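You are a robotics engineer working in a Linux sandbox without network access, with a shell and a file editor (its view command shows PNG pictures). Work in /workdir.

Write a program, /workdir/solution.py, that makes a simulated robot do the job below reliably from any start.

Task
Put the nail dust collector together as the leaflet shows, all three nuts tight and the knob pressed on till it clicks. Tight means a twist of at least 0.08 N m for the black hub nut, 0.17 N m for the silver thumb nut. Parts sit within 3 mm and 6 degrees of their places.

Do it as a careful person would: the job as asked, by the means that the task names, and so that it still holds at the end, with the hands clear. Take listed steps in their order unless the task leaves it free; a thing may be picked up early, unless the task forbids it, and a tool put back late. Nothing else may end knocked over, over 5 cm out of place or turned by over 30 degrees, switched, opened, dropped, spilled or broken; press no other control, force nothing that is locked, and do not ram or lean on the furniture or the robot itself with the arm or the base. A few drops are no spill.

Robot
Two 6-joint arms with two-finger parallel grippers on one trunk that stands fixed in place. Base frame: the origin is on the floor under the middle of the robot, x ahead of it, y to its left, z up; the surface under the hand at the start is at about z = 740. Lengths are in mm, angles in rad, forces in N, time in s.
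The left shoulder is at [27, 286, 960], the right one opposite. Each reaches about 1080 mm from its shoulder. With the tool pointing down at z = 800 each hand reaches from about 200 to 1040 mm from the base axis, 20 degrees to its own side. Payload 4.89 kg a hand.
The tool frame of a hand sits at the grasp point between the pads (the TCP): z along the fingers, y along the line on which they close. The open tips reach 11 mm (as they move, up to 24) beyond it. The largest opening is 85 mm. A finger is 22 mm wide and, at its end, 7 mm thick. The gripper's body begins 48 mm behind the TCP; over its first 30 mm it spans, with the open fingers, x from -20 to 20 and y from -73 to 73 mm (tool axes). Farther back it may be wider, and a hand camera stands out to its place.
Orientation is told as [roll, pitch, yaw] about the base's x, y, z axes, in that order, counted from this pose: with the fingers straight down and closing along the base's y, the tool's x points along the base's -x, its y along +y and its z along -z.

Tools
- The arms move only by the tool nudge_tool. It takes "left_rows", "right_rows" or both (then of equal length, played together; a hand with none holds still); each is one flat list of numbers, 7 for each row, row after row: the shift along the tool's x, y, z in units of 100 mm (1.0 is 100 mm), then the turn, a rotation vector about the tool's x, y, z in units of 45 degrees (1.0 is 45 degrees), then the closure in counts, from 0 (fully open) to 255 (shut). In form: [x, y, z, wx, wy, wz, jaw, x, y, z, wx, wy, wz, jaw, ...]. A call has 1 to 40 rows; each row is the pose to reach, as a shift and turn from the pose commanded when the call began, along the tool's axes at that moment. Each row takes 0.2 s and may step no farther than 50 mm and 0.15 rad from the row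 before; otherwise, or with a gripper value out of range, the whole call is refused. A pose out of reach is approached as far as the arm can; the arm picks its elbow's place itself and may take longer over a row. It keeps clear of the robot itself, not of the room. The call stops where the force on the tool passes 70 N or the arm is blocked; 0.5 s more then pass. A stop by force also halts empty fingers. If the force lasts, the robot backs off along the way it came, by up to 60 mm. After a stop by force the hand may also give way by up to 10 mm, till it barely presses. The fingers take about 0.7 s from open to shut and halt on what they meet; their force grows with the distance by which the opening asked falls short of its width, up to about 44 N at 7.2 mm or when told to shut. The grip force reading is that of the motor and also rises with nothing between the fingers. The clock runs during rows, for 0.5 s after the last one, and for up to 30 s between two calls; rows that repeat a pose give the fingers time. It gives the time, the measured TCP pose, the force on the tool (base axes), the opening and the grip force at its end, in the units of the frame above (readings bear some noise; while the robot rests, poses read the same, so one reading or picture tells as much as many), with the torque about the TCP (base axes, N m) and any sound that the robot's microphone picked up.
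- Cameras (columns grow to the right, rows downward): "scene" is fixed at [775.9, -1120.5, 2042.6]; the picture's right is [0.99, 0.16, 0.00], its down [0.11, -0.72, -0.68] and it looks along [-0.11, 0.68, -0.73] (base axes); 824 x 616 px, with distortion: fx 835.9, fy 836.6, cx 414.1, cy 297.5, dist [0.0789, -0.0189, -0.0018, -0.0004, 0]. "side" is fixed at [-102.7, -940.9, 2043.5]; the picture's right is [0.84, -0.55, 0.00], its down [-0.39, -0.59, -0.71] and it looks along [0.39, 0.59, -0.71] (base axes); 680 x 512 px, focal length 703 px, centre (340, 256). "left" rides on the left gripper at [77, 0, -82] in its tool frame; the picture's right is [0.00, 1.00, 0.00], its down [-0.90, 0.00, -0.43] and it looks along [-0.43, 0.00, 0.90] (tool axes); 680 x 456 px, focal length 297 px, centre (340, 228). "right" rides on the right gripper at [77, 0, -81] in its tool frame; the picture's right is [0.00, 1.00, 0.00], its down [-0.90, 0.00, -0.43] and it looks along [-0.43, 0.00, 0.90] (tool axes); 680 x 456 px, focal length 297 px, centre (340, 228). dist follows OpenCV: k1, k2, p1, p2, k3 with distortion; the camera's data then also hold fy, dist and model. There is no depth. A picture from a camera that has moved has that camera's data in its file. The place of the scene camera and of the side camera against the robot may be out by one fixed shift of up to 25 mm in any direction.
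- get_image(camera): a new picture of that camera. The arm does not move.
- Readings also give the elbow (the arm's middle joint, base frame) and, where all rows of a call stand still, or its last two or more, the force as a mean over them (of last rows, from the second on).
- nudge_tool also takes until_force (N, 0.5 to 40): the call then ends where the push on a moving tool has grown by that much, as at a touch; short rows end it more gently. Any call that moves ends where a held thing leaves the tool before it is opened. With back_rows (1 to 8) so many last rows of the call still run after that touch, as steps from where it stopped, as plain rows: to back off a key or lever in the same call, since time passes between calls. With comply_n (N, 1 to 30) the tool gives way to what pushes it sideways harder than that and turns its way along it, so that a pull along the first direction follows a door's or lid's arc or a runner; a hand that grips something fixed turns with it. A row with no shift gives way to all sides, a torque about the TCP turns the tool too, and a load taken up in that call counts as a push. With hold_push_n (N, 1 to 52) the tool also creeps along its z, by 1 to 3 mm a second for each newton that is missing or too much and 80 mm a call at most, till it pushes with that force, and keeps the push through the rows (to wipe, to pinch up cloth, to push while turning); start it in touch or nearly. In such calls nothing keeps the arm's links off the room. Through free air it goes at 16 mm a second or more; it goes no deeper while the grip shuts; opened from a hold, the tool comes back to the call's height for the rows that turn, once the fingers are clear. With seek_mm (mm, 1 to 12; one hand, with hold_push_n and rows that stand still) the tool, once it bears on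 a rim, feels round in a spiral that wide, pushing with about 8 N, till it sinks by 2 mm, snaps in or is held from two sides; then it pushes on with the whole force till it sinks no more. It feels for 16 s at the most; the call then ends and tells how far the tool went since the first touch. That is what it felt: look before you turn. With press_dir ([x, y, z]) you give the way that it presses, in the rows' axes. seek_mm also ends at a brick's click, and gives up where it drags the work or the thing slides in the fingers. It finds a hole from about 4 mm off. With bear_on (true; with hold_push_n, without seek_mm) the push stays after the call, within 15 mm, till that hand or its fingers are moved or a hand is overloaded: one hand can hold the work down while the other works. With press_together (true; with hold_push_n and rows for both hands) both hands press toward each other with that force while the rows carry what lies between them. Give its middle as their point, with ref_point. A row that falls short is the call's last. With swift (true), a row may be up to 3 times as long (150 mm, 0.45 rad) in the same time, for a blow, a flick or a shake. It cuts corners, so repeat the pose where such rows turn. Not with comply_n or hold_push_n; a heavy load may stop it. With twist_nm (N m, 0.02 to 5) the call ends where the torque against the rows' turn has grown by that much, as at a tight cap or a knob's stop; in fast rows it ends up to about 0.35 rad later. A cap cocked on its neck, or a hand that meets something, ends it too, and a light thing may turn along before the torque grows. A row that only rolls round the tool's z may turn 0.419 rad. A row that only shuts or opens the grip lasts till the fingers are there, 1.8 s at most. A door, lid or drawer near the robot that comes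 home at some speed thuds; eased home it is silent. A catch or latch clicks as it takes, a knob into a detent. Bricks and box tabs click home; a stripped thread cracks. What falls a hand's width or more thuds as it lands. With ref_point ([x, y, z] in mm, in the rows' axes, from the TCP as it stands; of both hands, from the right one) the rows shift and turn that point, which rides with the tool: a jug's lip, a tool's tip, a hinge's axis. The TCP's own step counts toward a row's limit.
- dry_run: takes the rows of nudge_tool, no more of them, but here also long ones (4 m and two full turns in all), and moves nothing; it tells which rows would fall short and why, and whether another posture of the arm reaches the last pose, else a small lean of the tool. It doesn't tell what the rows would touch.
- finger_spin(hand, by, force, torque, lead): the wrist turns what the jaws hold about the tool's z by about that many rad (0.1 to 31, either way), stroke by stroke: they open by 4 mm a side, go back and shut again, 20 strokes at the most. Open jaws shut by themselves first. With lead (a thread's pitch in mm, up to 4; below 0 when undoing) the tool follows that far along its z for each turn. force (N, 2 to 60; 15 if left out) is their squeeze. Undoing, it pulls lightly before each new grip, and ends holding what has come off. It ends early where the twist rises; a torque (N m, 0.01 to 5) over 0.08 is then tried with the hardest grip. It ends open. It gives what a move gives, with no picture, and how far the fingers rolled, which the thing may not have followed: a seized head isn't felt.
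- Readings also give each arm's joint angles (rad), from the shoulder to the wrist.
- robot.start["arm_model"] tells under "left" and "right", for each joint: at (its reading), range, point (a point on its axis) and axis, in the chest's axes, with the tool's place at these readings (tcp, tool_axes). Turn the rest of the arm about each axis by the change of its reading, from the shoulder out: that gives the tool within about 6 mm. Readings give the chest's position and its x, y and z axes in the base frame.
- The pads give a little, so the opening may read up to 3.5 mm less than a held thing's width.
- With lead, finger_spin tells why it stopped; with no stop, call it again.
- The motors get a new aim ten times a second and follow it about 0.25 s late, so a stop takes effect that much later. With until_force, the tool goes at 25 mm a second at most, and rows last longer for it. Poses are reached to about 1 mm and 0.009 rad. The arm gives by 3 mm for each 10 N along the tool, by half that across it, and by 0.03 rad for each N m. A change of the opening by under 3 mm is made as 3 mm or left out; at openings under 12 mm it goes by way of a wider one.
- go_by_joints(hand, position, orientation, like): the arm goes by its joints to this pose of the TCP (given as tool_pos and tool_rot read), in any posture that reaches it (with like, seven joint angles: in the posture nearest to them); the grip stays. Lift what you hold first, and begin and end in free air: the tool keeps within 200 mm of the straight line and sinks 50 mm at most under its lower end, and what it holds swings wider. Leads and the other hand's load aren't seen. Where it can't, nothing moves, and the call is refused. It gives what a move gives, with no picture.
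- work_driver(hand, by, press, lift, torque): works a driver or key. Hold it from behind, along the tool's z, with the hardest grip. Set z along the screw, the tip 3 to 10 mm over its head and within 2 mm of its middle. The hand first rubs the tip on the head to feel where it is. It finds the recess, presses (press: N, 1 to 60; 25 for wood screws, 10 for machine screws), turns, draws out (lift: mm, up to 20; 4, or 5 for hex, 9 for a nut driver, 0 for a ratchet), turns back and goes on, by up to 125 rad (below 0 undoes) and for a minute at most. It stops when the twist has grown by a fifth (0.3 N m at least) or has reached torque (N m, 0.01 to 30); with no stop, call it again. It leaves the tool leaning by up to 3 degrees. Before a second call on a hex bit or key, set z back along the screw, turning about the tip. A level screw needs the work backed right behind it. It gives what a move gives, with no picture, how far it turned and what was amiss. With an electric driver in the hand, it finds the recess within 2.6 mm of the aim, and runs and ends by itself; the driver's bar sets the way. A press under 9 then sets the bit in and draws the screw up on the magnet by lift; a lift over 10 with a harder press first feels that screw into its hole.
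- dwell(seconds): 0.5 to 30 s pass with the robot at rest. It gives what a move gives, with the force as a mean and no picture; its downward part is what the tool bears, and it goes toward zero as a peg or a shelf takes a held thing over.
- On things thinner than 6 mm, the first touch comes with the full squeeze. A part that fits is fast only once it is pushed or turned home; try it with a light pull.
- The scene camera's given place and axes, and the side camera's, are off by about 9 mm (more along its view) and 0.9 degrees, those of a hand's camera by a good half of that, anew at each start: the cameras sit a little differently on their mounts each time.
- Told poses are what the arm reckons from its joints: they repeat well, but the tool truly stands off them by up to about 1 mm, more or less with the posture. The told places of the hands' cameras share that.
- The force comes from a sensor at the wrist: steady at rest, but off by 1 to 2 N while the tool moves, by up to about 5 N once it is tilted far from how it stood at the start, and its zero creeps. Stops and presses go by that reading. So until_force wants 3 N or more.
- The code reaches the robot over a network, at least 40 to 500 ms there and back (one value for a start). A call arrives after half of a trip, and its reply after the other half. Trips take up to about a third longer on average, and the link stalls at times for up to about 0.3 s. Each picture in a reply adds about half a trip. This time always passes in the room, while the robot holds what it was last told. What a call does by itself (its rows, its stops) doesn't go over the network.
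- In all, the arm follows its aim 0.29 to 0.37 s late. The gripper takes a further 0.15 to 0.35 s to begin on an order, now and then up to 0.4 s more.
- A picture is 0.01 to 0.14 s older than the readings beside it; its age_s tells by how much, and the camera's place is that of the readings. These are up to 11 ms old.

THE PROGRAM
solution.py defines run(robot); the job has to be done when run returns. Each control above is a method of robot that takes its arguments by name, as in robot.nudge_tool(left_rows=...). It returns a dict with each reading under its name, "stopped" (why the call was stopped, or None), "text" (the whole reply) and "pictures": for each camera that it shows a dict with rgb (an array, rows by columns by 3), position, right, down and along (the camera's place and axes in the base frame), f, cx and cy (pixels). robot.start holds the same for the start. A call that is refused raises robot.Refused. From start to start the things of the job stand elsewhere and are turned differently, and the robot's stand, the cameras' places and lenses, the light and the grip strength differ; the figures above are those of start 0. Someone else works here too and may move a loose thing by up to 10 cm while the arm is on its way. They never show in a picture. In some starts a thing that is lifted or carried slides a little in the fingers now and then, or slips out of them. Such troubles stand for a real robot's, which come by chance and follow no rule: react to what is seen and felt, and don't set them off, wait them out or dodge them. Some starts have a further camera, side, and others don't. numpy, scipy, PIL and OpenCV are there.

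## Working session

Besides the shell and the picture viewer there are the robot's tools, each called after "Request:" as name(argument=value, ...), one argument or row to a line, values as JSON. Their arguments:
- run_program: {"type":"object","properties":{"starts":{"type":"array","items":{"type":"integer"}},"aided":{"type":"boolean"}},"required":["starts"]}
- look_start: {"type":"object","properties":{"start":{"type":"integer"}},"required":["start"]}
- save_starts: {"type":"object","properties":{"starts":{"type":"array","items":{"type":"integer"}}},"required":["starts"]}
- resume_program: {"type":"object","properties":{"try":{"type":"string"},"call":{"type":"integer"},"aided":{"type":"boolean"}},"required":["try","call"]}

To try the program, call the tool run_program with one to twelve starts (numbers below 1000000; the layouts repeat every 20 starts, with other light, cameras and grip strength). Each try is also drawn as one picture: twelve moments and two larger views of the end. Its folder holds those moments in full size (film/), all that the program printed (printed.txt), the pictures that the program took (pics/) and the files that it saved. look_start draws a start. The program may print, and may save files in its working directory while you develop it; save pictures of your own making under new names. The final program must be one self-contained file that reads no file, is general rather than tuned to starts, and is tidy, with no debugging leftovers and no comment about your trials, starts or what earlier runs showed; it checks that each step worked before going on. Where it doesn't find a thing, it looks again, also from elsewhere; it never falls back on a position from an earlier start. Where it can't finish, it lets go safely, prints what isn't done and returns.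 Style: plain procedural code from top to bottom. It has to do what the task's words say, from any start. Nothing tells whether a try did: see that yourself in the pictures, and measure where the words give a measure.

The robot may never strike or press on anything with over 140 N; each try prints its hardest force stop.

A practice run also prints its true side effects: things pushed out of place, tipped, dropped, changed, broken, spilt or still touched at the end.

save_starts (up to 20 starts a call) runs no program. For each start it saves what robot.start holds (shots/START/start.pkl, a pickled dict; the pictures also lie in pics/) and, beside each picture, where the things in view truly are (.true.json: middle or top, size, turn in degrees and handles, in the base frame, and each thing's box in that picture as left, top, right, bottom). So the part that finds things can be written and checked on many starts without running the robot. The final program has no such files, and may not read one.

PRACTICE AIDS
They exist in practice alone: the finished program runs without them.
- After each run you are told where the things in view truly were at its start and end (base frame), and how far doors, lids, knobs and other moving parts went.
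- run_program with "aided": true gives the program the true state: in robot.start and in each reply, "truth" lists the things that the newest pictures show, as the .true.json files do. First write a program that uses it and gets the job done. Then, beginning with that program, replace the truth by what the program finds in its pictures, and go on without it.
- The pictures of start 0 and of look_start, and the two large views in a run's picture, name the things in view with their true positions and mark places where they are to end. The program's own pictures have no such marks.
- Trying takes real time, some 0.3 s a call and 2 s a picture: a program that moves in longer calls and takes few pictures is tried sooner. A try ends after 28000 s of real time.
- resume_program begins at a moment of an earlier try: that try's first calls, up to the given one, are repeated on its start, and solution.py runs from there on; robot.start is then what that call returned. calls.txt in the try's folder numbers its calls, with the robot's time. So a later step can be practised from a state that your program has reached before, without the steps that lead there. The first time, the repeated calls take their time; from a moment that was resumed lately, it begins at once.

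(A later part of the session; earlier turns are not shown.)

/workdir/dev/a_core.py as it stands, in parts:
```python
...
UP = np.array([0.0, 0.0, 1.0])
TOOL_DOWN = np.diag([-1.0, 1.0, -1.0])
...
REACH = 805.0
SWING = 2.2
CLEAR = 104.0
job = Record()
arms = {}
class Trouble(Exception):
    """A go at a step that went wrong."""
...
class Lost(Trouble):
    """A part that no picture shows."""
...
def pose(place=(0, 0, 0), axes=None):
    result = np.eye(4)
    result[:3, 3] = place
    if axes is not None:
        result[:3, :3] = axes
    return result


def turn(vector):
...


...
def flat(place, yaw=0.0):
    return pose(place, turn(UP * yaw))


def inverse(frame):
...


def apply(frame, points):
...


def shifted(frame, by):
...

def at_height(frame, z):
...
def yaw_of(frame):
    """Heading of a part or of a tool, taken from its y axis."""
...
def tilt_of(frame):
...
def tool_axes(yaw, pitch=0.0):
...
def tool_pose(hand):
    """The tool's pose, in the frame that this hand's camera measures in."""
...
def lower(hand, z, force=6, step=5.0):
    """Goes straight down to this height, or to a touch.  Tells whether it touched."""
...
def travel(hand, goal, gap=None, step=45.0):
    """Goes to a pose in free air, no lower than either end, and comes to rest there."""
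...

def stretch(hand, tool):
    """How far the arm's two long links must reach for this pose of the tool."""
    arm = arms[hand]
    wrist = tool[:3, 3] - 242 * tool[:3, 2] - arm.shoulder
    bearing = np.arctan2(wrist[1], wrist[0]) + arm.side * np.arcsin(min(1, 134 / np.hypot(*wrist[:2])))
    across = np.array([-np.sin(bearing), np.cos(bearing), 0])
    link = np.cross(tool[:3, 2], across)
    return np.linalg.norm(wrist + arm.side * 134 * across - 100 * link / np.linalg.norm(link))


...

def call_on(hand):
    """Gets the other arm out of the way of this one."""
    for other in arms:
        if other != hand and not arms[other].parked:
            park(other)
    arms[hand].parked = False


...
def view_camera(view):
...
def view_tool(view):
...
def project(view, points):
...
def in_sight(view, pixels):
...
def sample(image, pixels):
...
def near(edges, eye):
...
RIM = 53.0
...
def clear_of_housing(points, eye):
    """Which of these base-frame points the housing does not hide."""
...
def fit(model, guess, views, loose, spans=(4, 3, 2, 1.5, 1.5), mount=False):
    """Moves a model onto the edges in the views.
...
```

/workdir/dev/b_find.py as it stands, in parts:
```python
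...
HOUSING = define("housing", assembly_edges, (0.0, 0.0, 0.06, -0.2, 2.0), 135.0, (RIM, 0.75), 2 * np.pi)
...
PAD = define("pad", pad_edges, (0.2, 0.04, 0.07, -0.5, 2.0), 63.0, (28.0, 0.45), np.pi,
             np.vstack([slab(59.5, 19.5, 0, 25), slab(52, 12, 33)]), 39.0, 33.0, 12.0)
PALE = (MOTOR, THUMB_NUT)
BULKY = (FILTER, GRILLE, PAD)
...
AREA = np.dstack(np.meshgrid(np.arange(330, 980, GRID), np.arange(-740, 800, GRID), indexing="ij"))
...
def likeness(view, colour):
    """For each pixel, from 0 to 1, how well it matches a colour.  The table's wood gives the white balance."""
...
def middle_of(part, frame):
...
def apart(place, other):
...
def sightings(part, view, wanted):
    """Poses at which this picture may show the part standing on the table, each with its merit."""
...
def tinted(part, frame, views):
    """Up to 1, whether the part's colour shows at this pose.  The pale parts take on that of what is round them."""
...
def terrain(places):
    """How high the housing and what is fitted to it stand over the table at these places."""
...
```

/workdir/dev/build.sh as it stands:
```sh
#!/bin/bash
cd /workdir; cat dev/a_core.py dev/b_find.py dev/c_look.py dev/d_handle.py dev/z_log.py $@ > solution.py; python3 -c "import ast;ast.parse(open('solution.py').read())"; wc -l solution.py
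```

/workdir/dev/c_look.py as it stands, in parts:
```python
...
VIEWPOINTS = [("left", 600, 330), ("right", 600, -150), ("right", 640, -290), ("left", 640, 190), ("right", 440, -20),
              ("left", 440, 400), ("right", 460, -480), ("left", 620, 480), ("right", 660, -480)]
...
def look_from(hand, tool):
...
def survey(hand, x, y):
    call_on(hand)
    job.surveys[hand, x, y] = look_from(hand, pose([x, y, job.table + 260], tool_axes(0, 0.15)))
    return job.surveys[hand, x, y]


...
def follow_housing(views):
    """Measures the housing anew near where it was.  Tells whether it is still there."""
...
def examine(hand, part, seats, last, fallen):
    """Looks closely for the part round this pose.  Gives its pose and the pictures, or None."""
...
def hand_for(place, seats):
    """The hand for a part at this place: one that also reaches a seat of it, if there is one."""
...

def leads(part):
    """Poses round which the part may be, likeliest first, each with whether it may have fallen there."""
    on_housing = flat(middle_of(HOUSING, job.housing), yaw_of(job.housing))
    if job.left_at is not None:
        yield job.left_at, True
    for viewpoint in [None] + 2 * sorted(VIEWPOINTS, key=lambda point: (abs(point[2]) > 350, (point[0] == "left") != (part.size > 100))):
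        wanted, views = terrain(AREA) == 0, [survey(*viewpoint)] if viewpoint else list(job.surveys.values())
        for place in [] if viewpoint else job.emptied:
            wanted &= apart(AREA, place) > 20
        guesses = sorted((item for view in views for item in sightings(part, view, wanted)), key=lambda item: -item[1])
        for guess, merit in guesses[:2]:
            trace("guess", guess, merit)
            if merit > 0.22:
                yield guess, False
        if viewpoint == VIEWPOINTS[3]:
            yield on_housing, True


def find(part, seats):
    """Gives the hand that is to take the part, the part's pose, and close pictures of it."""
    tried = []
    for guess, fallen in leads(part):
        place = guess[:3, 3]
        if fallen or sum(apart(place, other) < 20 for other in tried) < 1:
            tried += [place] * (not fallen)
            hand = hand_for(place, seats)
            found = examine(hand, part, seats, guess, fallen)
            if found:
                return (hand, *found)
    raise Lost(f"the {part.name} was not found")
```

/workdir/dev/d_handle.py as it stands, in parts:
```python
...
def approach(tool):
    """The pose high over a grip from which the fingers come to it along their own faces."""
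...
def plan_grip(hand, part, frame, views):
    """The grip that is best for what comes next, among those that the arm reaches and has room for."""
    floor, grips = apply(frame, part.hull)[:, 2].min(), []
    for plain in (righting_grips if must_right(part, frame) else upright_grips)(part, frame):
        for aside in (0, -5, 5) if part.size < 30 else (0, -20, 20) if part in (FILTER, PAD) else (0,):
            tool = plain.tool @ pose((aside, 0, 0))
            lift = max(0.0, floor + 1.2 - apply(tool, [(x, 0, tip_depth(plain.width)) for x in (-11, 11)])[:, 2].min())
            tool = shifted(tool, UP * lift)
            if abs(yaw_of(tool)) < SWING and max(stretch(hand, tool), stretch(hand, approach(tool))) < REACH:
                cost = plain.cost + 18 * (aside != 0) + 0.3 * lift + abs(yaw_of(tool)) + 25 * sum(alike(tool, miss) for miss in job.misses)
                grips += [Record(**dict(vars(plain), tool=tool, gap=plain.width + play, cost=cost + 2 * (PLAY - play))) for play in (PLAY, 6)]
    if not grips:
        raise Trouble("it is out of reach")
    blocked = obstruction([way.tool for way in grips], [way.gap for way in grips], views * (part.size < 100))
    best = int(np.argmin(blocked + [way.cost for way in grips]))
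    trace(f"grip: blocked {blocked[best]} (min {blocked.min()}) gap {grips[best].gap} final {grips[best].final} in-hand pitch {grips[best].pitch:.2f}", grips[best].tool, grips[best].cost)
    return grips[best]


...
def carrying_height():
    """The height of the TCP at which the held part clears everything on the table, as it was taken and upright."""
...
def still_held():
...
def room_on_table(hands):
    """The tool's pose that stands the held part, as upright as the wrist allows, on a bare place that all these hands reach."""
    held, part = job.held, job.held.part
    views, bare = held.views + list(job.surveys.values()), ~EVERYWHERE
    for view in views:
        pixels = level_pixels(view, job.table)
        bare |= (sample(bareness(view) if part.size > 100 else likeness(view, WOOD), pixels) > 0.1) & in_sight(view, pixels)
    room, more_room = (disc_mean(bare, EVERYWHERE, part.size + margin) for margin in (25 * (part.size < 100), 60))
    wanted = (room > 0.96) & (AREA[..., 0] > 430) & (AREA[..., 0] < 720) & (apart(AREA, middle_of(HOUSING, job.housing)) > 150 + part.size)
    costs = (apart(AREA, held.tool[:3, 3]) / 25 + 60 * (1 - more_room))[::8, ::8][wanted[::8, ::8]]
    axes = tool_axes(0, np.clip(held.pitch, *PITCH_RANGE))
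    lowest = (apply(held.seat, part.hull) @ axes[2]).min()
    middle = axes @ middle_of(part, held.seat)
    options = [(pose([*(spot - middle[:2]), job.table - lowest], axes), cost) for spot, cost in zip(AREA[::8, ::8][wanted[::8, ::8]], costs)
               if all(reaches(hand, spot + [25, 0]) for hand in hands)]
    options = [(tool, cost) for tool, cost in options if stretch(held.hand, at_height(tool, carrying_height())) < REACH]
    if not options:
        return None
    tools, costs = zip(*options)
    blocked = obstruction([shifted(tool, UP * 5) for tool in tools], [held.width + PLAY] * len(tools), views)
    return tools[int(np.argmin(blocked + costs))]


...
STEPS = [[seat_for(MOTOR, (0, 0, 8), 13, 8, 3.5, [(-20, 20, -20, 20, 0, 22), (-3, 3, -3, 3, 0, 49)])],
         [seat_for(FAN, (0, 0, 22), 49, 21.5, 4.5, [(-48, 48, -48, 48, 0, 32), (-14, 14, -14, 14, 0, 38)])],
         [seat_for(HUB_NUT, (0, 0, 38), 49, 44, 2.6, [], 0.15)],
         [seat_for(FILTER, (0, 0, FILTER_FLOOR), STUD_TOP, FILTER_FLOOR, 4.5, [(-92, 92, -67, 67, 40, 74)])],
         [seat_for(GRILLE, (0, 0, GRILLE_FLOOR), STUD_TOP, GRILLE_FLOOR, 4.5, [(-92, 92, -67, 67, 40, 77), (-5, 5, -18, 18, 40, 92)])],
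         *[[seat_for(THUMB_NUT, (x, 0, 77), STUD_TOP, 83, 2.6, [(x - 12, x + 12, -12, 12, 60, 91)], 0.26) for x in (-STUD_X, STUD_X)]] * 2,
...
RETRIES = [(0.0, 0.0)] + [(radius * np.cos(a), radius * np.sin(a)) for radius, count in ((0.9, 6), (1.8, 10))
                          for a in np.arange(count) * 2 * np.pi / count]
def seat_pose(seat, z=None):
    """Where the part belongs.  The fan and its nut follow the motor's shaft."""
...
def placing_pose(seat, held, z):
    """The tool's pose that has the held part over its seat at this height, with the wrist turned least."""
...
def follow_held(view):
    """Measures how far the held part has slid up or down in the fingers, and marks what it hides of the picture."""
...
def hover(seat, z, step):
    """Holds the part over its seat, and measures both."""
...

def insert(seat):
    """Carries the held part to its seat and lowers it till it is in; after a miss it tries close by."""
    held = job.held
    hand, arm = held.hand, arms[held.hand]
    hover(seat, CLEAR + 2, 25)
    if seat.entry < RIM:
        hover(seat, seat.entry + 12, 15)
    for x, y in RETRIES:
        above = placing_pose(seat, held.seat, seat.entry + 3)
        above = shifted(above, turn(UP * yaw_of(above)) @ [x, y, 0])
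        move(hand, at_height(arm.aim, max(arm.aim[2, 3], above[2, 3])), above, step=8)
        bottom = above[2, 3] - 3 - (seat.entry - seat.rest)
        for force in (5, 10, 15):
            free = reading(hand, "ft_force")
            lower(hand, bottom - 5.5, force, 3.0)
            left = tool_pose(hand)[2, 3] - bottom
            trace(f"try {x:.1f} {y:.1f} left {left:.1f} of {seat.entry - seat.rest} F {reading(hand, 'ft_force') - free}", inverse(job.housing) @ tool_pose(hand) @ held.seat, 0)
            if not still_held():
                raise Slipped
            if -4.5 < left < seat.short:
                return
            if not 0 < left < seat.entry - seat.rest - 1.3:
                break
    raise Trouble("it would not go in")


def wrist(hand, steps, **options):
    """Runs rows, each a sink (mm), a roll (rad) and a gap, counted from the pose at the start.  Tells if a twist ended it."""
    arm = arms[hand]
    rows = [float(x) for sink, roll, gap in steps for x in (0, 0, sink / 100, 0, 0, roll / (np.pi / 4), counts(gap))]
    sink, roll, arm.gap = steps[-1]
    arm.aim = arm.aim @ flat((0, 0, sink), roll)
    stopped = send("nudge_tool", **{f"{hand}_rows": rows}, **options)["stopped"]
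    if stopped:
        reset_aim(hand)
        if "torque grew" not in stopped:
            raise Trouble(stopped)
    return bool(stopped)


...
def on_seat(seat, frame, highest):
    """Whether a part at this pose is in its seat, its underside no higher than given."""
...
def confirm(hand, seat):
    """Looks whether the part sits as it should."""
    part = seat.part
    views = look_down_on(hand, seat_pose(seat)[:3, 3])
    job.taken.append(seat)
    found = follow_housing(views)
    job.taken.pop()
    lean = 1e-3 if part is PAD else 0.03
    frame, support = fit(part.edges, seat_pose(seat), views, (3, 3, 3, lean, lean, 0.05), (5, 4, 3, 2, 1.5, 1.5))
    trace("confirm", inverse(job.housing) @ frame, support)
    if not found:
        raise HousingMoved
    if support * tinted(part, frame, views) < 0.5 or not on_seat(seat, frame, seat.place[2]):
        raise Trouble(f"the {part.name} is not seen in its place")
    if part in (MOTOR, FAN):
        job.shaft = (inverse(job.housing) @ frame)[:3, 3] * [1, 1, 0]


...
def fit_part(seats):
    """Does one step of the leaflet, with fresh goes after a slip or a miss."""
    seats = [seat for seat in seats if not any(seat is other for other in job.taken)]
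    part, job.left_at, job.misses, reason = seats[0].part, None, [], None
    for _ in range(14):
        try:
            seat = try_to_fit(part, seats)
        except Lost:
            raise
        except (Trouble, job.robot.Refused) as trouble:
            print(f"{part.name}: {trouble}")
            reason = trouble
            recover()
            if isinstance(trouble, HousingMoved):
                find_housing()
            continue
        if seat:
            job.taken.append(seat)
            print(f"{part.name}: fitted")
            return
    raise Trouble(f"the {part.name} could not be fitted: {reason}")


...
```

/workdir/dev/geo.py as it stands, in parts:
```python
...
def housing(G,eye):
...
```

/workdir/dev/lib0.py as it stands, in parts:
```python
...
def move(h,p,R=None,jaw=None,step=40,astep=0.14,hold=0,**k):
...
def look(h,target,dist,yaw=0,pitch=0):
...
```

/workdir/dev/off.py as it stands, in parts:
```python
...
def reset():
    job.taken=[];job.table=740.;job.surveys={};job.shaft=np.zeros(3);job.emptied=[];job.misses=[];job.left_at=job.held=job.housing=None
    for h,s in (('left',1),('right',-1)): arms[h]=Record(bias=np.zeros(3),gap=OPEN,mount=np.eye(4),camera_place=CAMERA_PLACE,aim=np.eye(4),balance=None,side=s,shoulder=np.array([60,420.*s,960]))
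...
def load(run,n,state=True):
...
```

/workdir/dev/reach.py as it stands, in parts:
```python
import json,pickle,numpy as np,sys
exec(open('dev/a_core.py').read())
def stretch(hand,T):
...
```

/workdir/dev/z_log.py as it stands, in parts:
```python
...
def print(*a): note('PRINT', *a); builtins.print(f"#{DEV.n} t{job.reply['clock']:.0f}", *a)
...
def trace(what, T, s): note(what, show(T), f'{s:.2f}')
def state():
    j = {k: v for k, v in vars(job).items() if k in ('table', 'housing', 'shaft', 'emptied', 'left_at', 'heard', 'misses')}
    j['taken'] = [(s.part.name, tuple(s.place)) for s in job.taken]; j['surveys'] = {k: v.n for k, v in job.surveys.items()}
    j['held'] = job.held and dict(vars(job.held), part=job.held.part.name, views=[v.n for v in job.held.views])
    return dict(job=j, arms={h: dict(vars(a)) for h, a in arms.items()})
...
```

```bash
cd /workdir; python3 - <<'E'
p='dev/a_core.py'; s=open(p).read()
old=s[s.index('def stretch(hand, tool):'):s.index('def call_on(hand):')]
new='''def wrist_of(tool):
    return tool[:3, 3] - 242 * tool[:3, 2]


def stretch(hand, tool):
    """How far the arm's two long links must reach for this pose of the tool."""
    arm = arms[hand]
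    wrist = wrist_of(tool) - arm.shoulder
    bearing = np.arctan2(wrist[1], wrist[0]) + arm.side * np.arcsin(min(1, 134 / np.hypot(*wrist[:2])))
    across = np.array([-np.sin(bearing), np.cos(bearing), 0])
    link = np.cross(tool[:3, 2], across)
    return np.linalg.norm(wrist + arm.side * 134 * across - 100 * link / np.linalg.norm(link))


def overstep(tool):
    """How far the hand or the wrist stands beyond the left end of the work place, where the wall comes near."""
    return max(tool[1, 3], wrist_of(tool)[1]) - (420 if job.housing is None else middle_of(HOUSING, job.housing)[1] + 500)


def allowed(hand, tool):
    return stretch(hand, tool) < REACH and overstep(tool) <= 0


def within_reach(hand, tool):
    """The allowed pose nearest to this one."""
    tool = shifted(tool, [0, -max(0, overstep(tool)), 0])
    inward = (arms[hand].shoulder - tool[:3, 3]) * [1, 1, 0]
    while stretch(hand, tool) > REACH:
        tool = shifted(tool, 3 * inward / np.linalg.norm(inward))
    return tool


def reaches(hand, place):
    return allowed(hand, pose([*place[:2], job.table + CLEAR + 35], TOOL_DOWN))


def park(hand):
    travel(hand, within_reach(hand, pose([450, 480 * arms[hand].side, job.table + 210], TOOL_DOWN)))
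    arms[hand].parked = True


'''
s=s.replace(old,new); open(p,'w').write(s)

p='dev/c_look.py'; s=open(p).read()
s=s.replace("look_from(hand, pose([x, y, job.table + 260], tool_axes(0, 0.15)))","look_from(hand, within_reach(hand, pose([x, y, job.table + 260], tool_axes(0, 0.15))))")
old=s[s.index('def leads(part):'):]
new='''def leads(part):
    """Poses round which the part may be, likeliest first, each with whether it may have fallen there.

    Surveys at hand come first, then new ones.  Doubtful sightings are followed only in a second round.
    """
    if job.left_at is not None:
        yield job.left_at, True
    viewpoints = sorted(VIEWPOINTS, key=lambda point: (abs(point[2]) > 350, (point[0] == "left") != (part.size > 100)))
    for least in (0.42 if part in PALE else 0.22, 0.18):
        for viewpoint in [None] + viewpoints:
            wanted, views = terrain(AREA) == 0, [survey(*viewpoint)] if viewpoint else list(job.surveys.values())
            for place in [] if viewpoint else job.emptied:
                wanted &= apart(AREA, place) > 20
            guesses = sorted((item for view in views for item in sightings(part, view, wanted)), key=lambda item: -item[1])
            for guess, merit in guesses[:2]: trace("guess", guess, merit)
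            yield from [(guess, False) for guess, merit in guesses[:2] if merit > least]
            if viewpoint == viewpoints[4]:
                yield flat(middle_of(HOUSING, job.housing), yaw_of(job.housing)), True


def find(part, seats):
    """Gives the hand that is to take the part, the part's pose, and close pictures of it."""
    for guess, fallen in leads(part):
        place = guess[:3, 3]
        hand = hand_for(place, seats)
        if sum(apart(place, other) < 20 for other in job.dead_ends) < 2 + fallen and (fallen or reaches(hand, place - [40, 0, 0])):
            job.dead_ends.append(place)
            found = examine(hand, part, seats, guess, fallen)
            if found:
                job.dead_ends.pop()
                return (hand, *found)
    raise Lost(f"the {part.name} was not found")
'''
s=s.replace(old,new); open(p,'w').write(s)

p='dev/d_handle.py'; s=open(p).read()
s=s.replace("if abs(yaw_of(tool)) < SWING and max(stretch(hand, tool), stretch(hand, approach(tool))) < REACH:","if abs(yaw_of(tool)) < SWING and allowed(hand, tool) and allowed(hand, approach(tool)):")
s=s.replace("if stretch(held.hand, at_height(tool, carrying_height())) < REACH]","if allowed(held.hand, at_height(tool, carrying_height()))]")
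s=s.replace("    part, job.left_at, job.misses, reason = seats[0].part, None, [], None\n","    part, reason = seats[0].part, None\n    job.left_at, job.misses, job.dead_ends = None, [], []\n")
open(p,'w').write(s)
E
grep -n "stretch(" dev/[a-d]_*.py; bash dev/k.sh start62 300 999 160 | sed -n '/STEP pad/,$p'
```

```text
dev/a_core.py:215:def stretch(hand, tool):
dev/a_core.py:231:    return stretch(hand, tool) < REACH and overstep(tool) <= 0
dev/a_core.py:238:    while stretch(hand, tool) > REACH:
375 STEP pad 375
#377 TRUE [783,-115,764] yaw -90 tilt 0
381 three views [782.11 -114.45 747.71] yaw 90.0 tilt 2.0 0.94
385 grip: blocked 0.0 (min 0.0) gap 52.0 final True in-hand pitch 0.00 [782.53 -114.46 791.3] yaw 90.0 tilt 180.0 1.57
389 taken [-0.43 0. 42.66] seen [-0.25 -0.03 42.52] [-0.25 -0.03 42.52] yaw -0.2 tilt 179.8 -0.20
#393 TRUE [697,165,863] yaw 163 tilt 0
393 slid [-0. 0. 0.4] [697.07 164.65 846.28] yaw -16.7 tilt 0.3 0.60
 #395 t955.3 r 5r until_force=5 p[696.6 166. 835.4] y-17 e[0.4 0.3 10.9] F[-0.4,0.8,1.1] Mz0.03 g38.8/51.1 stopped in row 5 : TOUCH
395 try 0.0 0.0 left 5.4 of 6.0 F [-0.8 0. 0.9] [-24.8 -98.72 52.4] yaw 180.0 tilt 0.4 0.00
 #397 t958.5 r 5r until_force=5 p[696.9 165.3 835.] y-17 e[-0.2 -0.1 10.5] F[0.0,1.2,0.6] Mz0.01 g38.8/51.1 stopped in row 4 : TOUCH
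397 try 0.9 0.0 left 5.0 of 6.0 F [0.1 0.5 0.6] [-25.2 -98.14 52.] yaw 179.8 tilt 0.3 0.00
 #399 t961.8 r 5r until_force=5 p[696.6 166.2 835.2] y-17 e[-0.3 -0.1 10.7] F[0.1,0.3,0.8] Mz-0.01 g38.8/50.8 stopped in row 4 : TOUCH
399 try 0.5 0.8 left 5.2 of 6.0 F [-0.2 0. 0.9] [-24.65 -98.91 52.2] yaw 179.8 tilt 0.3 0.00
 #401 t965.0 r 5r until_force=5 p[696. 166.3 835.1] y-17 e[-0. -0.2 10.6] F[0.3,0.4,0.3] Mz0.01 g38.8/51.5 stopped in row 4 : TOUCH
401 try -0.4 0.8 left 5.1 of 6.0 F [0.8 1.3 0.9] [-24.01 -98.92 52.1] yaw 179.8 tilt 0.3 0.00
 #403 t968.2 r 5r until_force=5 p[695.1 166. 835.1] y-17 e[-0.3 0.1 10.6] F[-0.2,0.2,1.3] Mz0.01 g38.8/50.8 stopped in row 4 : TOUCH
403 try -0.9 0.0 left 5.1 of 6.0 F [-0.4 -0.7 1.2] [-23.27 -98.29 52.1] yaw 179.8 tilt 0.3 0.00
 #405 t971.0 r 5r until_force=5 p[695.6 165. 838.3] y-17 e[0. -0. 13.8] F[0.1,0.5,1.1] Mz0.01 g38.8/51.1 stopped in row 3 : TOUCH
405 try -0.5 -0.8 left 8.3 of 6.0 F [-0.2 0.1 1.4] [-24.13 -97.48 55.3] yaw 180.0 tilt 0.4 0.00
 #407 t974.1 r 5r until_force=5 p[696. 165.2 838.6] y-17 e[-0.4 0.4 14.1] F[-0.5,0.3,1.6] Mz0.0 g38.8/51.1 stopped in row 3 : TOUCH
407 try 0.5 -0.8 left 8.6 of 6.0 F [-0.1 -0.4 1.6] [-24.45 -97.87 55.6] yaw 180.0 tilt 0.4 0.00
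 #409 t977.1 r 5r until_force=5 p[697. 165.5 838.5] y-17 e[-1. 0.4 14.] F[0.0,1.4,1.4] Mz0.05 g38.8/51.3 stopped in row 3 : TOUCH
409 try 1.8 0.0 left 8.5 of 6.0 F [2.8 1.2 0.1] [-25.32 -98.45 55.5] yaw 180.0 tilt 0.4 0.00
 #411 t980.0 r 5r until_force=5 p[697.2 165.9 838.5] y-17 e[-0.7 -0.4 14.] F[-0.5,-0.1,1.3] Mz0.04 g38.8/51.1 stopped in row 3 : TOUCH
411 try 1.5 1.1 left 8.5 of 6.0 F [1.2 1.1 0.5] [-25.27 -98.8 55.5] yaw 179.8 tilt 0.2 0.00
 #413 t983.1 r 5r until_force=5 p[696.9 166.2 838.4] y-17 e[-0.4 -0.9 13.9] F[-0.2,-0.4,0.3] Mz0.0 g38.8/51.7 stopped in row 3 : TOUCH
413 try 0.6 1.7 left 8.4 of 6.0 F [-0.5 2. -0.3] [-24.94 -98.79 55.4] yaw 179.8 tilt 0.4 0.00
 #415 t986.0 r 5r until_force=5 p[696. 166.6 838.6] y-17 e[-0.2 -0.9 14.1] F[-0.7,-2.5,1.3] Mz0.04 g38.8/51.4 stopped in row 3 : TOUCH
415 try -0.6 1.7 left 8.6 of 6.0 F [-1.1 -0.5 0.9] [-23.92 -99.04 55.6] yaw 179.8 tilt 0.3 0.00
 #417 t989.0 r 5r until_force=5 p[695.5 166.7 838.5] y-17 e[0.3 -0.4 14.] F[0.2,-0.4,1.1] Mz0.02 g38.8/51.2 stopped in row 4 : TOUCH
417 try -1.5 1.1 left 8.5 of 6.0 F [0.1 1.9 0.6] [-23.33 -99.16 55.5] yaw 179.8 tilt 0.2 0.00
 #419 t992.0 r 5r until_force=5 p[695.1 166. 838.4] y-17 e[0.6 -0.2 13.9] F[1.0,0.3,0.8] Mz0.04 g38.8/51.3 stopped in row 3 : TOUCH
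419 try -1.8 0.0 left 8.4 of 6.0 F [-1.8 -0.4 0.6] [-23.27 -98.42 55.4] yaw 179.8 tilt 0.3 0.00
 #421 t995.0 r 5r until_force=5 p[694.6 165.2 838.2] y-17 e[0.1 0.1 13.7] F[-0.4,1.0,0.7] Mz0.05 g38.8/50.9 stopped in row 3 : TOUCH
421 try -1.5 -1.1 left 8.2 of 6.0 F [-3.4 0.6 0.8] [-23.03 -97.38 55.2] yaw 179.8 tilt 0.3 0.00
 #423 t997.8 r 5r until_force=5 p[695.4 164.5 838.2] y-17 e[0.2 0.3 13.7] F[-0.6,0.9,1.3] Mz0.04 g38.8/51.0 stopped in row 3 : TOUCH
423 try -0.6 -1.7 left 8.2 of 6.0 F [-0.8 -0.5 1.7] [-24. -96.94 55.2] yaw 179.8 tilt 0.3 0.00
 #425 t1001.0 r 5r until_force=5 p[696.8 164.2 838.6] y-17 e[0.5 0.3 14.1] F[0.0,1.2,1.4] Mz-0.03 g38.8/51.3 stopped in row 3 : TOUCH
425 try 0.6 -1.7 left 8.6 of 6.0 F [-0.5 -2.3 1.8] [-25.21 -96.97 55.6] yaw 179.8 tilt 0.1 0.00
 #427 t1003.9 r 5r until_force=5 p[696.8 164.6 838.5] y-17 e[-0.5 0.4 14.] F[0.2,1.4,0.9] Mz0.05 g38.8/51.2 stopped in row 3 : TOUCH
427 try 1.5 -1.1 left 8.5 of 6.0 F [0.4 0.6 0.8] [-25.18 -97.44 55.5] yaw 180.0 tilt 0.1 0.00
427 PRINT pad: it would not go in
 #431 t1016.5 r 21r until_force=4 p[782.9 -114.2 799.5] y90 e[0.4 0.3 18.2] F[0.3,1.1,1.2] Mz0.01 g38.8/51.2 stopped in row 20 : TOUCH
#439 TRUE [783,-114,764] yaw -90 tilt 0
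443 first fit [782.45 -113.89 747.8] yaw 90.0 tilt 2.1 0.94
443 three views [782.47 -113.88 747.81] yaw 90.0 tilt 2.0 0.95
447 grip: blocked 0.0 (min 0.0) gap 52.0 final True in-hand pitch 0.00 [782.93 -113.92 791.3] yaw 90.0 tilt 180.0 1.57
#452 TRUE [783,-114,765] yaw -90 tilt 0
452 taken [-0.27 0. 43.46] seen [-0.14 0. 43.12] [-0.14 0. 43.12] yaw -0.1 tilt 179.8 -0.20
#456 TRUE [697,165,857] yaw 163 tilt 1
456 slid [-0. 0.01 5.6] [696.77 165.5 840.79] yaw -16.6 tilt 0.2 0.61
 #458 t1074.0 r 5r until_force=5 p[696.9 165.8 835.8] y-17 e[0.5 0.3 4.9] F[0.0,0.2,0.8] Mz0.03 g38.8/51.9 stopped in row 5 : TOUCH
458 try 0.0 0.0 left -0.6 of 6.0 F [0.2 -0.4 0.6] [-24.98 -98.8 46.4] yaw -179.8 tilt 0.4 0.00
#463 TRUE [698,165,803] yaw 163 tilt 0
465 confirm [-25.1 -98.01 46.86] yaw 0.0 tilt 0.0 0.70
465 PRINT pad: fitted
465 PRINT The dust collector is put together.
466 PRINT real 5109 cpu 41
```

```bash
cd /workdir; python3 - <<'E'
p='dev/d_handle.py'; s=open(p).read()
old=s[s.index('def insert(seat):'):s.index('def wrist(hand, steps')]
new='''def way_left(seat):
    """How far the held part still stands over the height to which it should slip."""
    return (tool_pose(job.held.hand) - placing_pose(seat, job.held.seat, seat.rest))[2, 3]


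def insert(seat):
    """Carries the held part to its seat and lowers it till it is in; after a miss it tries close by."""
    held = job.held
    hand, arm = held.hand, arms[held.hand]
    hover(seat, CLEAR + 2, 25)
    if seat.entry < RIM:
        hover(seat, seat.entry + 12, 15)
    for x, y in RETRIES:
        above = placing_pose(seat, held.seat, seat.entry + 3)
        above = shifted(above, turn(UP * yaw_of(above)) @ [x, y, 0])
        move(hand, at_height(arm.aim, max(arm.aim[2, 3], above[2, 3])), above, step=8)
        for force in (5, 10, 15):
            lower(hand, tool_pose(hand)[2, 3] - way_left(seat) - 5.5, force, 3.0)
            trace(f"try {x:.1f} {y:.1f} left {way_left(seat):.1f} of {seat.entry - seat.rest}", inverse(job.housing) @ tool_pose(hand) @ held.seat, force)
            if not still_held():
                raise Slipped
            if not -4.5 < way_left(seat) < seat.short:
                follow_held(look(hand))
            if -4.5 < way_left(seat) < seat.short:
                return
            if not 0 < way_left(seat) < seat.entry - seat.rest - 1.3:
                break
    raise Trouble("it would not go in")


'''
s=s.replace(old,new); open(p,'w').write(s)
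E
cat > dev/t29.py <<'E'
# confirm supports: present and absent
exec(open('/workdir/dev/off.py').read())
import collections
res=collections.defaultdict(list)
for run in sorted(glob.glob('/workdir/runs/01[1]_*')):
    L=open(run+'/log.txt').read().split('\n'); looks=[]; step=-1; pairs=[]
    for i,l in enumerate(L):
        if ' look ' in l: looks.append(int(l.split()[0][1:]))
        if l.startswith('STEP'): step+=1
        if l.startswith('confirm'): pairs.append((step,looks[-2:],'present'))
        if l.startswith('housing [') and step>=0 and STEPS[step][0].part in BULKY and looks[-1]-looks[-2]==2 and not any(x.startswith('confirm') for x in L[i:i+3]): pairs.append((step,looks[-2:],'absent'))
    for step,ns,kind in pairs:
        views=[load(run,n) for n in ns]
        def test(seat,tag):
            part=seat.part; lean = 1e-3 if part is PAD else 0.03
            job.taken.append(seat); 
            import builtins; global trace; tr=trace; trace=lambda *a:0
            found=follow_housing(views); trace=tr; job.taken.pop()
            frame, support = fit(part.edges, seat_pose(seat), views, (3, 3, 3, lean, lean, 0.05), (5, 4, 3, 2, 1.5, 1.5))
            res[part.name,tag].append((round(support*tinted(part,frame,views),2),int(on_seat(seat,frame,seat.place[2])),int(found)))
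        seats=[s for s in STEPS[step] if not any(s is t for t in job.taken)]
        seat=min(seats,key=lambda s:apart(seat_pose(s)[:3,3],view_tool(views[0])[:3,3]))
        H=job.housing.copy(); test(seat,kind); job.housing=H
        if kind=='present' and step in (0,1,4,6):
            job.taken.append(seat)
            for nxt in STEPS[step+1]: H=job.housing.copy(); test(nxt,'absent'); job.housing=H
for k in sorted(res):
    v=sorted(res[k]); print(k,' '.join(f"{a}{'' if b else 'x'}{'' if c else 'h'}" for a,b,c in v))
E
python3 dev/t29.py
```

```text
('fan', 'absent') 0.18 0.19 0.19 0.19 0.19 0.2 0.2 0.2 0.21 0.21 0.22 0.22
('fan', 'present') 0.58 0.65 0.71 0.72 0.74 0.76 0.77 0.79 0.81 0.81 0.85 0.85
('filter', 'absent') 0.13h 0.15 0.16h 0.17h 0.18h 0.18h 0.18 0.19 0.2 0.22h 0.23h 0.23
('filter', 'present') 0.61 0.63 0.66 0.67 0.68 0.68 0.69 0.7 0.71 0.72 0.72 0.74
('grille', 'absent') 0.26 0.26 0.27 0.27 0.28 0.28 0.3 0.3 0.3 0.31 0.31 0.33 0.33
('grille', 'present') 0.76 0.77 0.79 0.8 0.8 0.82 0.83 0.84 0.84 0.84 0.85 0.86
('hub nut', 'absent') 0.04 0.04 0.05x 0.05 0.06 0.07 0.08 0.08 0.09 0.09 0.1 0.11
('hub nut', 'present') 0.69 0.7 0.73 0.74 0.74 0.76 0.78 0.8 0.8 0.81 0.83 0.83
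('knob', 'absent') 0.0 0.0 0.02 0.03 0.04 0.04 0.04 0.05 0.1x 0.12
('knob', 'present') 0.87 0.9 0.92 0.92 0.93 0.93 0.95 0.96 0.97 0.97
('motor', 'present') 0.85 0.85 0.86 0.87 0.89 0.9 0.9 0.91 0.95 0.96 0.97 0.98
('pad', 'absent') 0.2x 0.2 0.21x 0.22 0.26x 0.29 0.3x 0.31x 0.31 0.32x 0.39 0.43
('pad', 'present') 0.56 0.63 0.64 0.7 0.7 0.7 0.75 0.81 0.83 0.85
('thumb nut', 'absent') 0.1x 0.13x 0.13 0.14x 0.14 0.14 0.15 0.16x 0.16 0.16 0.16 0.16 0.17x 0.17 0.18 0.19 0.2 0.2 0.22 0.23x 0.24 0.25 0.26 0.3
('thumb nut', 'present') 0.71 0.74 0.76 0.76 0.76 0.77 0.77 0.78 0.79 0.79 0.8 0.8 0.8 0.8 0.8 0.81 0.82 0.82 0.85 0.85 0.86 0.86
```

```bash
cd /workdir; cat > dev/t30.py <<'E'
exec(open('/workdir/dev/off.py').read())
trace=lambda *a:0
def tint(part, frame, views):
    middle, shown = middle_of(part, frame), [0.0]
    points = middle + 0.6 * (apply(frame, part.hull) - middle)
    for view in views:
        pixels = project(view, points)
        seen = in_sight(view, pixels) & clear_of_housing(points, view_camera(view)[:3, 3])
        shown += [*sample(likeness(view, part.colour), pixels[None])[0, seen]]
    return np.mean(shown)
out=[]
for run in sorted(glob.glob('/workdir/runs/01[01]_*')+glob.glob('/workdir/runs/007_*')):
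    L=open(run+'/log.txt').read().split('\n'); looks=[]; step=-1; pairs=[]
    for i,l in enumerate(L):
        if ' look ' in l: looks.append(int(l.split()[0][1:]))
        if l.startswith('STEP'): step+=1
        if step!=8: continue
        if l.startswith('confirm'): pairs.append((looks[-2:],'present'))
        if l.startswith('housing [') and looks[-1]-looks[-2]==2 and not any(x.startswith('confirm') for x in L[i:i+3]): pairs.append((looks[-2:],'absent'))
    for ns,kind in pairs:
        try: views=[load(run,n) for n in ns]
        except Exception as e: continue
        seat=STEPS[8][0]
        if apart(view_tool(views[0])[:3,3],seat_pose(seat)[:3,3])>40: continue
        job.taken.append(seat); follow_housing(views); job.taken.pop(); r=[]
        for lean in (1e-3,0.03):
            frame, support = fit(PAD.edges, seat_pose(seat), views, (3, 3, 3, lean, lean, 0.05), (5, 4, 3, 2, 1.5, 1.5))
            r+=[support,np.degrees(tilt_of(frame)),*(inverse(seat_pose(seat))@frame)[:3,3]]
        out.append((kind,run[-11:],np.array(r),round(tint(PAD,frame,views),2)))
for o in sorted(out,key=lambda o:(o[0],o[2][0])): print(*o)
E
python3 dev/t30.py
```

```text
absent 010_start41 [ 0.16  0.   -2.58  0.87  3.13  0.28  1.46 -2.22  1.79  4.38] 0.87
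absent 010_start59 [ 0.24  0.    1.52  0.17  2.86  0.27  0.86  1.08  0.39 -0.5 ] 0.86
absent 010_start67 [ 0.26  0.   -0.86 -0.83  0.61  0.27  1.63 -0.87 -0.61 -0.08] 0.91
absent 010_start59 [ 0.27  0.    1.94 -1.25  5.45  0.3   0.85  1.66 -0.95  4.94] 0.88
absent 010_start58 [ 0.28  0.   -1.11  1.64  3.83  0.37  2.75 -0.77  0.84  2.37] 0.83
absent 010_start44 [ 0.29  0.    0.27  0.17  1.82  0.32  1.28 -0.1   0.17  1.22] 0.86
absent 010_start56 [ 0.3   0.   -1.33 -0.45  4.14  0.36  2.8  -1.12 -0.53  4.37] 0.97
absent 010_start67 [ 0.31  0.   -1.07 -1.53  2.34  0.31  0.42 -0.96 -1.49  2.22] 0.88
absent 010_start48 [0.32 0.   0.4  0.7  1.75 0.31 0.91 0.5  0.18 1.98] 0.94
absent 010_start67 [ 0.34  0.   -0.77 -1.53  3.55  0.38  1.4  -0.68 -1.24  4.89] 0.92
absent 010_start50 [ 0.34  0.    1.56 -0.78  6.51  0.34  0.79  1.42 -0.79  6.46] 0.91
absent 010_start55 [ 0.39  0.   -3.57  0.9   2.19  0.36  1.6  -2.77  1.5   5.28] 0.9
absent 010_start57 [ 0.4   0.   -0.03 -0.69  4.78  0.4   0.3   0.03 -0.69  4.74] 0.83
absent 011_start71 [ 0.41  0.   -1.37 -2.65  5.65  0.48  2.59 -1.21 -0.59  0.03] 0.01
absent 011_start62 [ 0.42  0.01  0.96  0.17  1.03  0.46  2.83  1.01 -0.76  1.1 ] 0.02
absent 011_start63 [ 0.43  0.    0.03  1.18 -4.4   0.43  0.58  0.19  1.35 -4.7 ] 0.02
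absent 011_start85 [ 0.43  0.    0.91 -0.63 -1.97  0.43  0.6   0.76 -0.74 -1.93] 0.02
absent 011_start62 [ 0.47  0.    0.76 -0.    1.01  0.51  1.97  0.8  -0.61  0.99] 0.04
absent 011_start73 [ 0.5   0.    1.28 -0.85 -4.2   0.62  1.87  1.88 -1.77 -7.21] 0.02
absent 011_start66 [ 0.58  0.   -1.81 -1.77  2.59  0.66  3.06 -1.7  -0.81  2.65] 0.03
absent 011_start69 [ 0.64  0.01 -0.11  1.89  3.95  0.62  0.86 -0.04  1.77  4.35] 0.02
absent 011_start74 [ 0.64  0.   -1.09 -2.04  6.77  0.66  1.45 -0.76 -1.57  5.44] 0.01
absent 011_start60 [ 0.66  0.   -1.1  -2.24  6.77  0.74  1.8  -0.93 -1.66  4.43] 0.02
absent 011_start64 [ 0.74  0.    0.09 -0.63  2.4   0.73  0.27  0.06 -0.67  2.37] 0.02
absent 011_start64 [ 0.74  0.01 -0.3  -0.67  2.65  0.71  0.82 -0.15 -0.79  2.5 ] 0.04
present 011_start73 [ 0.56  0.    0.86 -0.6   0.66  0.61  3.61  0.9   1.04  1.39] 0.91
present 010_start56 [ 0.58  0.01 -0.62  0.95  2.28  0.71  3.46 -0.67  1.58  1.76] 0.93
present 010_start59 [ 0.61  0.    1.22 -0.99 -0.44  0.76  6.46  1.1   1.35  0.35] 0.95
present 011_start71 [ 0.63  0.01 -0.6   0.06 -0.7   0.77  1.54 -0.62 -0.25 -0.76] 0.96
present 011_start69 [ 0.64  0.   -0.54 -0.6  -0.01  0.67  5.73 -0.53  1.47  0.64] 0.94
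present 010_start55 [ 0.64  0.    0.38 -0.44  3.57  0.84  2.56  0.78  0.23 -0.25] 0.92
present 010_start44 [ 0.69  0.01  0.82  0.25  0.44  0.73  2.68  0.5  -1.1   1.38] 0.93
present 010_start67 [ 0.7   0.   -0.27  0.81 -0.72  0.87  5.88 -0.29 -1.13 -0.53] 0.96
present 011_start66 [ 0.7   0.   -0.01  1.18  0.65  0.85  4.27 -0.04 -0.35  0.98] 0.88
present 011_start62 [ 0.7   0.01 -0.85  0.29 -0.14  0.73  0.58 -0.85  0.19 -0.12] 0.91
present 010_start57 [ 0.7   0.01 -0.51  0.43  0.47  0.92  2.63 -0.48 -0.33  0.31] 0.95
present 011_start64 [ 0.7   0.01  0.39  0.44 -0.    0.7   0.43  0.43  0.53  0.08] 0.94
present 010_start59 [ 0.74  0.01  0.12  0.59 -0.44  0.77  3.54  0.18  1.75 -0.34] 0.95
present 011_start85 [ 0.75  0.01  0.74 -0.55 -0.16  0.77  3.03 -0.07  0.58 -0.39] 0.86
present 010_start41 [ 0.76  0.   -0.51  0.42  0.38  0.77  0.69 -0.37  0.35  0.08] 0.91
present 011_start74 [ 0.81  0.01 -0.31  0.23 -0.26  0.88  1.16 -0.33 -0.08 -0.34] 0.97
present 011_start60 [ 0.83  0.01  1.33  0.41 -0.88  0.83  0.95  1.37  0.2  -0.97] 0.97
present 010_start58 [ 0.83  0.01 -0.53  0.44  0.1   0.92  2.55 -0.46 -0.29  0.02] 0.96
present 010_start48 [ 0.85  0.01  0.19  0.14 -0.02  0.84  2.64  0.18  0.92  0.14] 0.9
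present 011_start63 [ 0.85  0.    0.15 -0.52  0.13  0.85  1.73  0.19  0.04  0.18] 0.83
present 010_start67 [ 0.86  0.01 -0.38  0.34  0.43  0.96  1.68 -0.4  -0.12  0.35] 0.93
present 010_start50 [ 0.86  0.02  1.34  0.22  0.05  0.93  1.54  1.32 -0.07 -0.16] 0.93
```

```bash
cd /workdir; python3 - <<'E'
p='dev/d_handle.py'; s=open(p).read()
s=s.replace("if support * tinted(part, frame, views) < 0.5 or","if support * tinted(part, frame, views) ** 2 < 0.44 or")
open(p,'w').write(s)
p='dev/z_log.py'; s=open(p).read()
s=s.replace("'heard', 'misses')","'heard', 'misses', 'dead_ends')")
open(p,'w').write(s)
p='dev/off.py'; s=open(p).read()
s=s.replace("job.misses=[];","job.misses=[];job.dead_ends=[];")
open(p,'w').write(s)
E
cat dev/t18.py; cat dev/cases.py | head -40; bash dev/build.sh; python3 dev/names.py | head
```

```text
exec(open('/workdir/dev/off.py').read())
C=pickle.load(open('/workdir/dev/cases.pkl','rb'))
a=sys.argv[1:]; verbose='-v' in a; a=[x for x in a if x!='-v']
if not verbose: trace=lambda *a:None
ids=eval(a[0]) if a else range(len(C))
def centre(part,T):
    h=part.hull; return apply(T,(0,0,(h[:,2].max()+h[:,2].min())/2))
for i in ids:
    c=C[i]; part=PARTS[c['part']]; V=[load(c['run'],n) for n in c['ns'][:3]]; job.misses=[]; t=time.time()
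    T,s=hunt(part,V,c['last']); e=np.linalg.norm(centre(part,T)-c['centre']); dt=np.degrees(tilt_of(T))-c['tilt']
    print('OK ' if e<4 and abs(dt)<10 else 'BAD',i,c['part'],c['centre'],c['tilt'],'=>',centre(part,T).round(),f"tilt {np.degrees(tilt_of(T)):.0f} merit {s:.2f} rest {resting(part,T):.2f} {time.time()-t:.0f}s",flush=True)
    pickle.dump(T,open(f'/tmp/case{i}.pkl','wb'))
# builds the list of looks at fallen parts, with the truth
exec(open('/workdir/dev/off.py').read())
out=[]
for d in sorted(glob.glob('/workdir/runs/0*_start*')):
    if int(os.path.basename(d)[:3])<9 or not os.path.exists(d+'/log.txt'): continue
    part=None;armed=False;looks=[];L=open(d+'/log.txt').read().split('\n')
    for i,l in enumerate(L):
        if l.startswith('STEP'): part=' '.join(l.split()[1:-1])
        if l.startswith('PRINT') and 'slipped' in l:
            ns=[];
            for m in L[i+1:]:
                if ' look ' in m: ns.append(int(m.split()[0][1:]))
                if m.startswith(('PRINT','grip')) or len(ns)>=7: break
            if len(ns)<3: continue
            P=[pickle.load(open(f'{d}/v{n:03d}.pkl','rb')) for n in ns]; last=P[0]['job']['left_at']
            tr=[t for p in P for t in (p['truth'] or []) if NAMES.get(t['name']) is PARTS[part]]
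            if not tr: print('no truth',d,ns); continue
            if part=='thumb nut':
                n0=max(int(m.split()[0][1:]) for m in L[:i] if ' look ' in m); before=[t['centre'] for t in pickle.load(open(f'{d}/v{n0:03d}.pkl','rb'))['truth'] if t['name']=='silver thumb nut']
                tr=[t for t in tr if all(np.linalg.norm(np.subtract(t['centre'],b))>3 for b in before)] or tr
            t=min(tr,key=lambda t:apart(t['centre'],last[:3,3]))
            out.append(dict(run=os.path.basename(d),ns=ns,part=part,last=last,centre=np.array(t['centre']),yaw=t['yaw'],tilt=t['tilt']))
            print(len(out)-1,out[-1]['run'],ns,part,last[:3,3].round(),t['centre'],t['yaw'],t['tilt'])
pickle.dump(out,open('/workdir/dev/cases.pkl','wb'))
1713 solution.py
unused local self __str__
unused local self __str__
unused local y0 box_corners
unused local y1 box_corners
unused local z0 box_corners
unused local z1 box_corners
unused local spacing rectangle
unused local shade rectangle
unused local trim rectangle
unused local corners rectangle
```

```bash
cd /workdir; nohup python3 dev/t18.py > /tmp/t18.out 2>&1 &
cd /workdir; python3 -c "import ast;ast.parse(open('solution.py').read())"
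```

```text
(no output)
```

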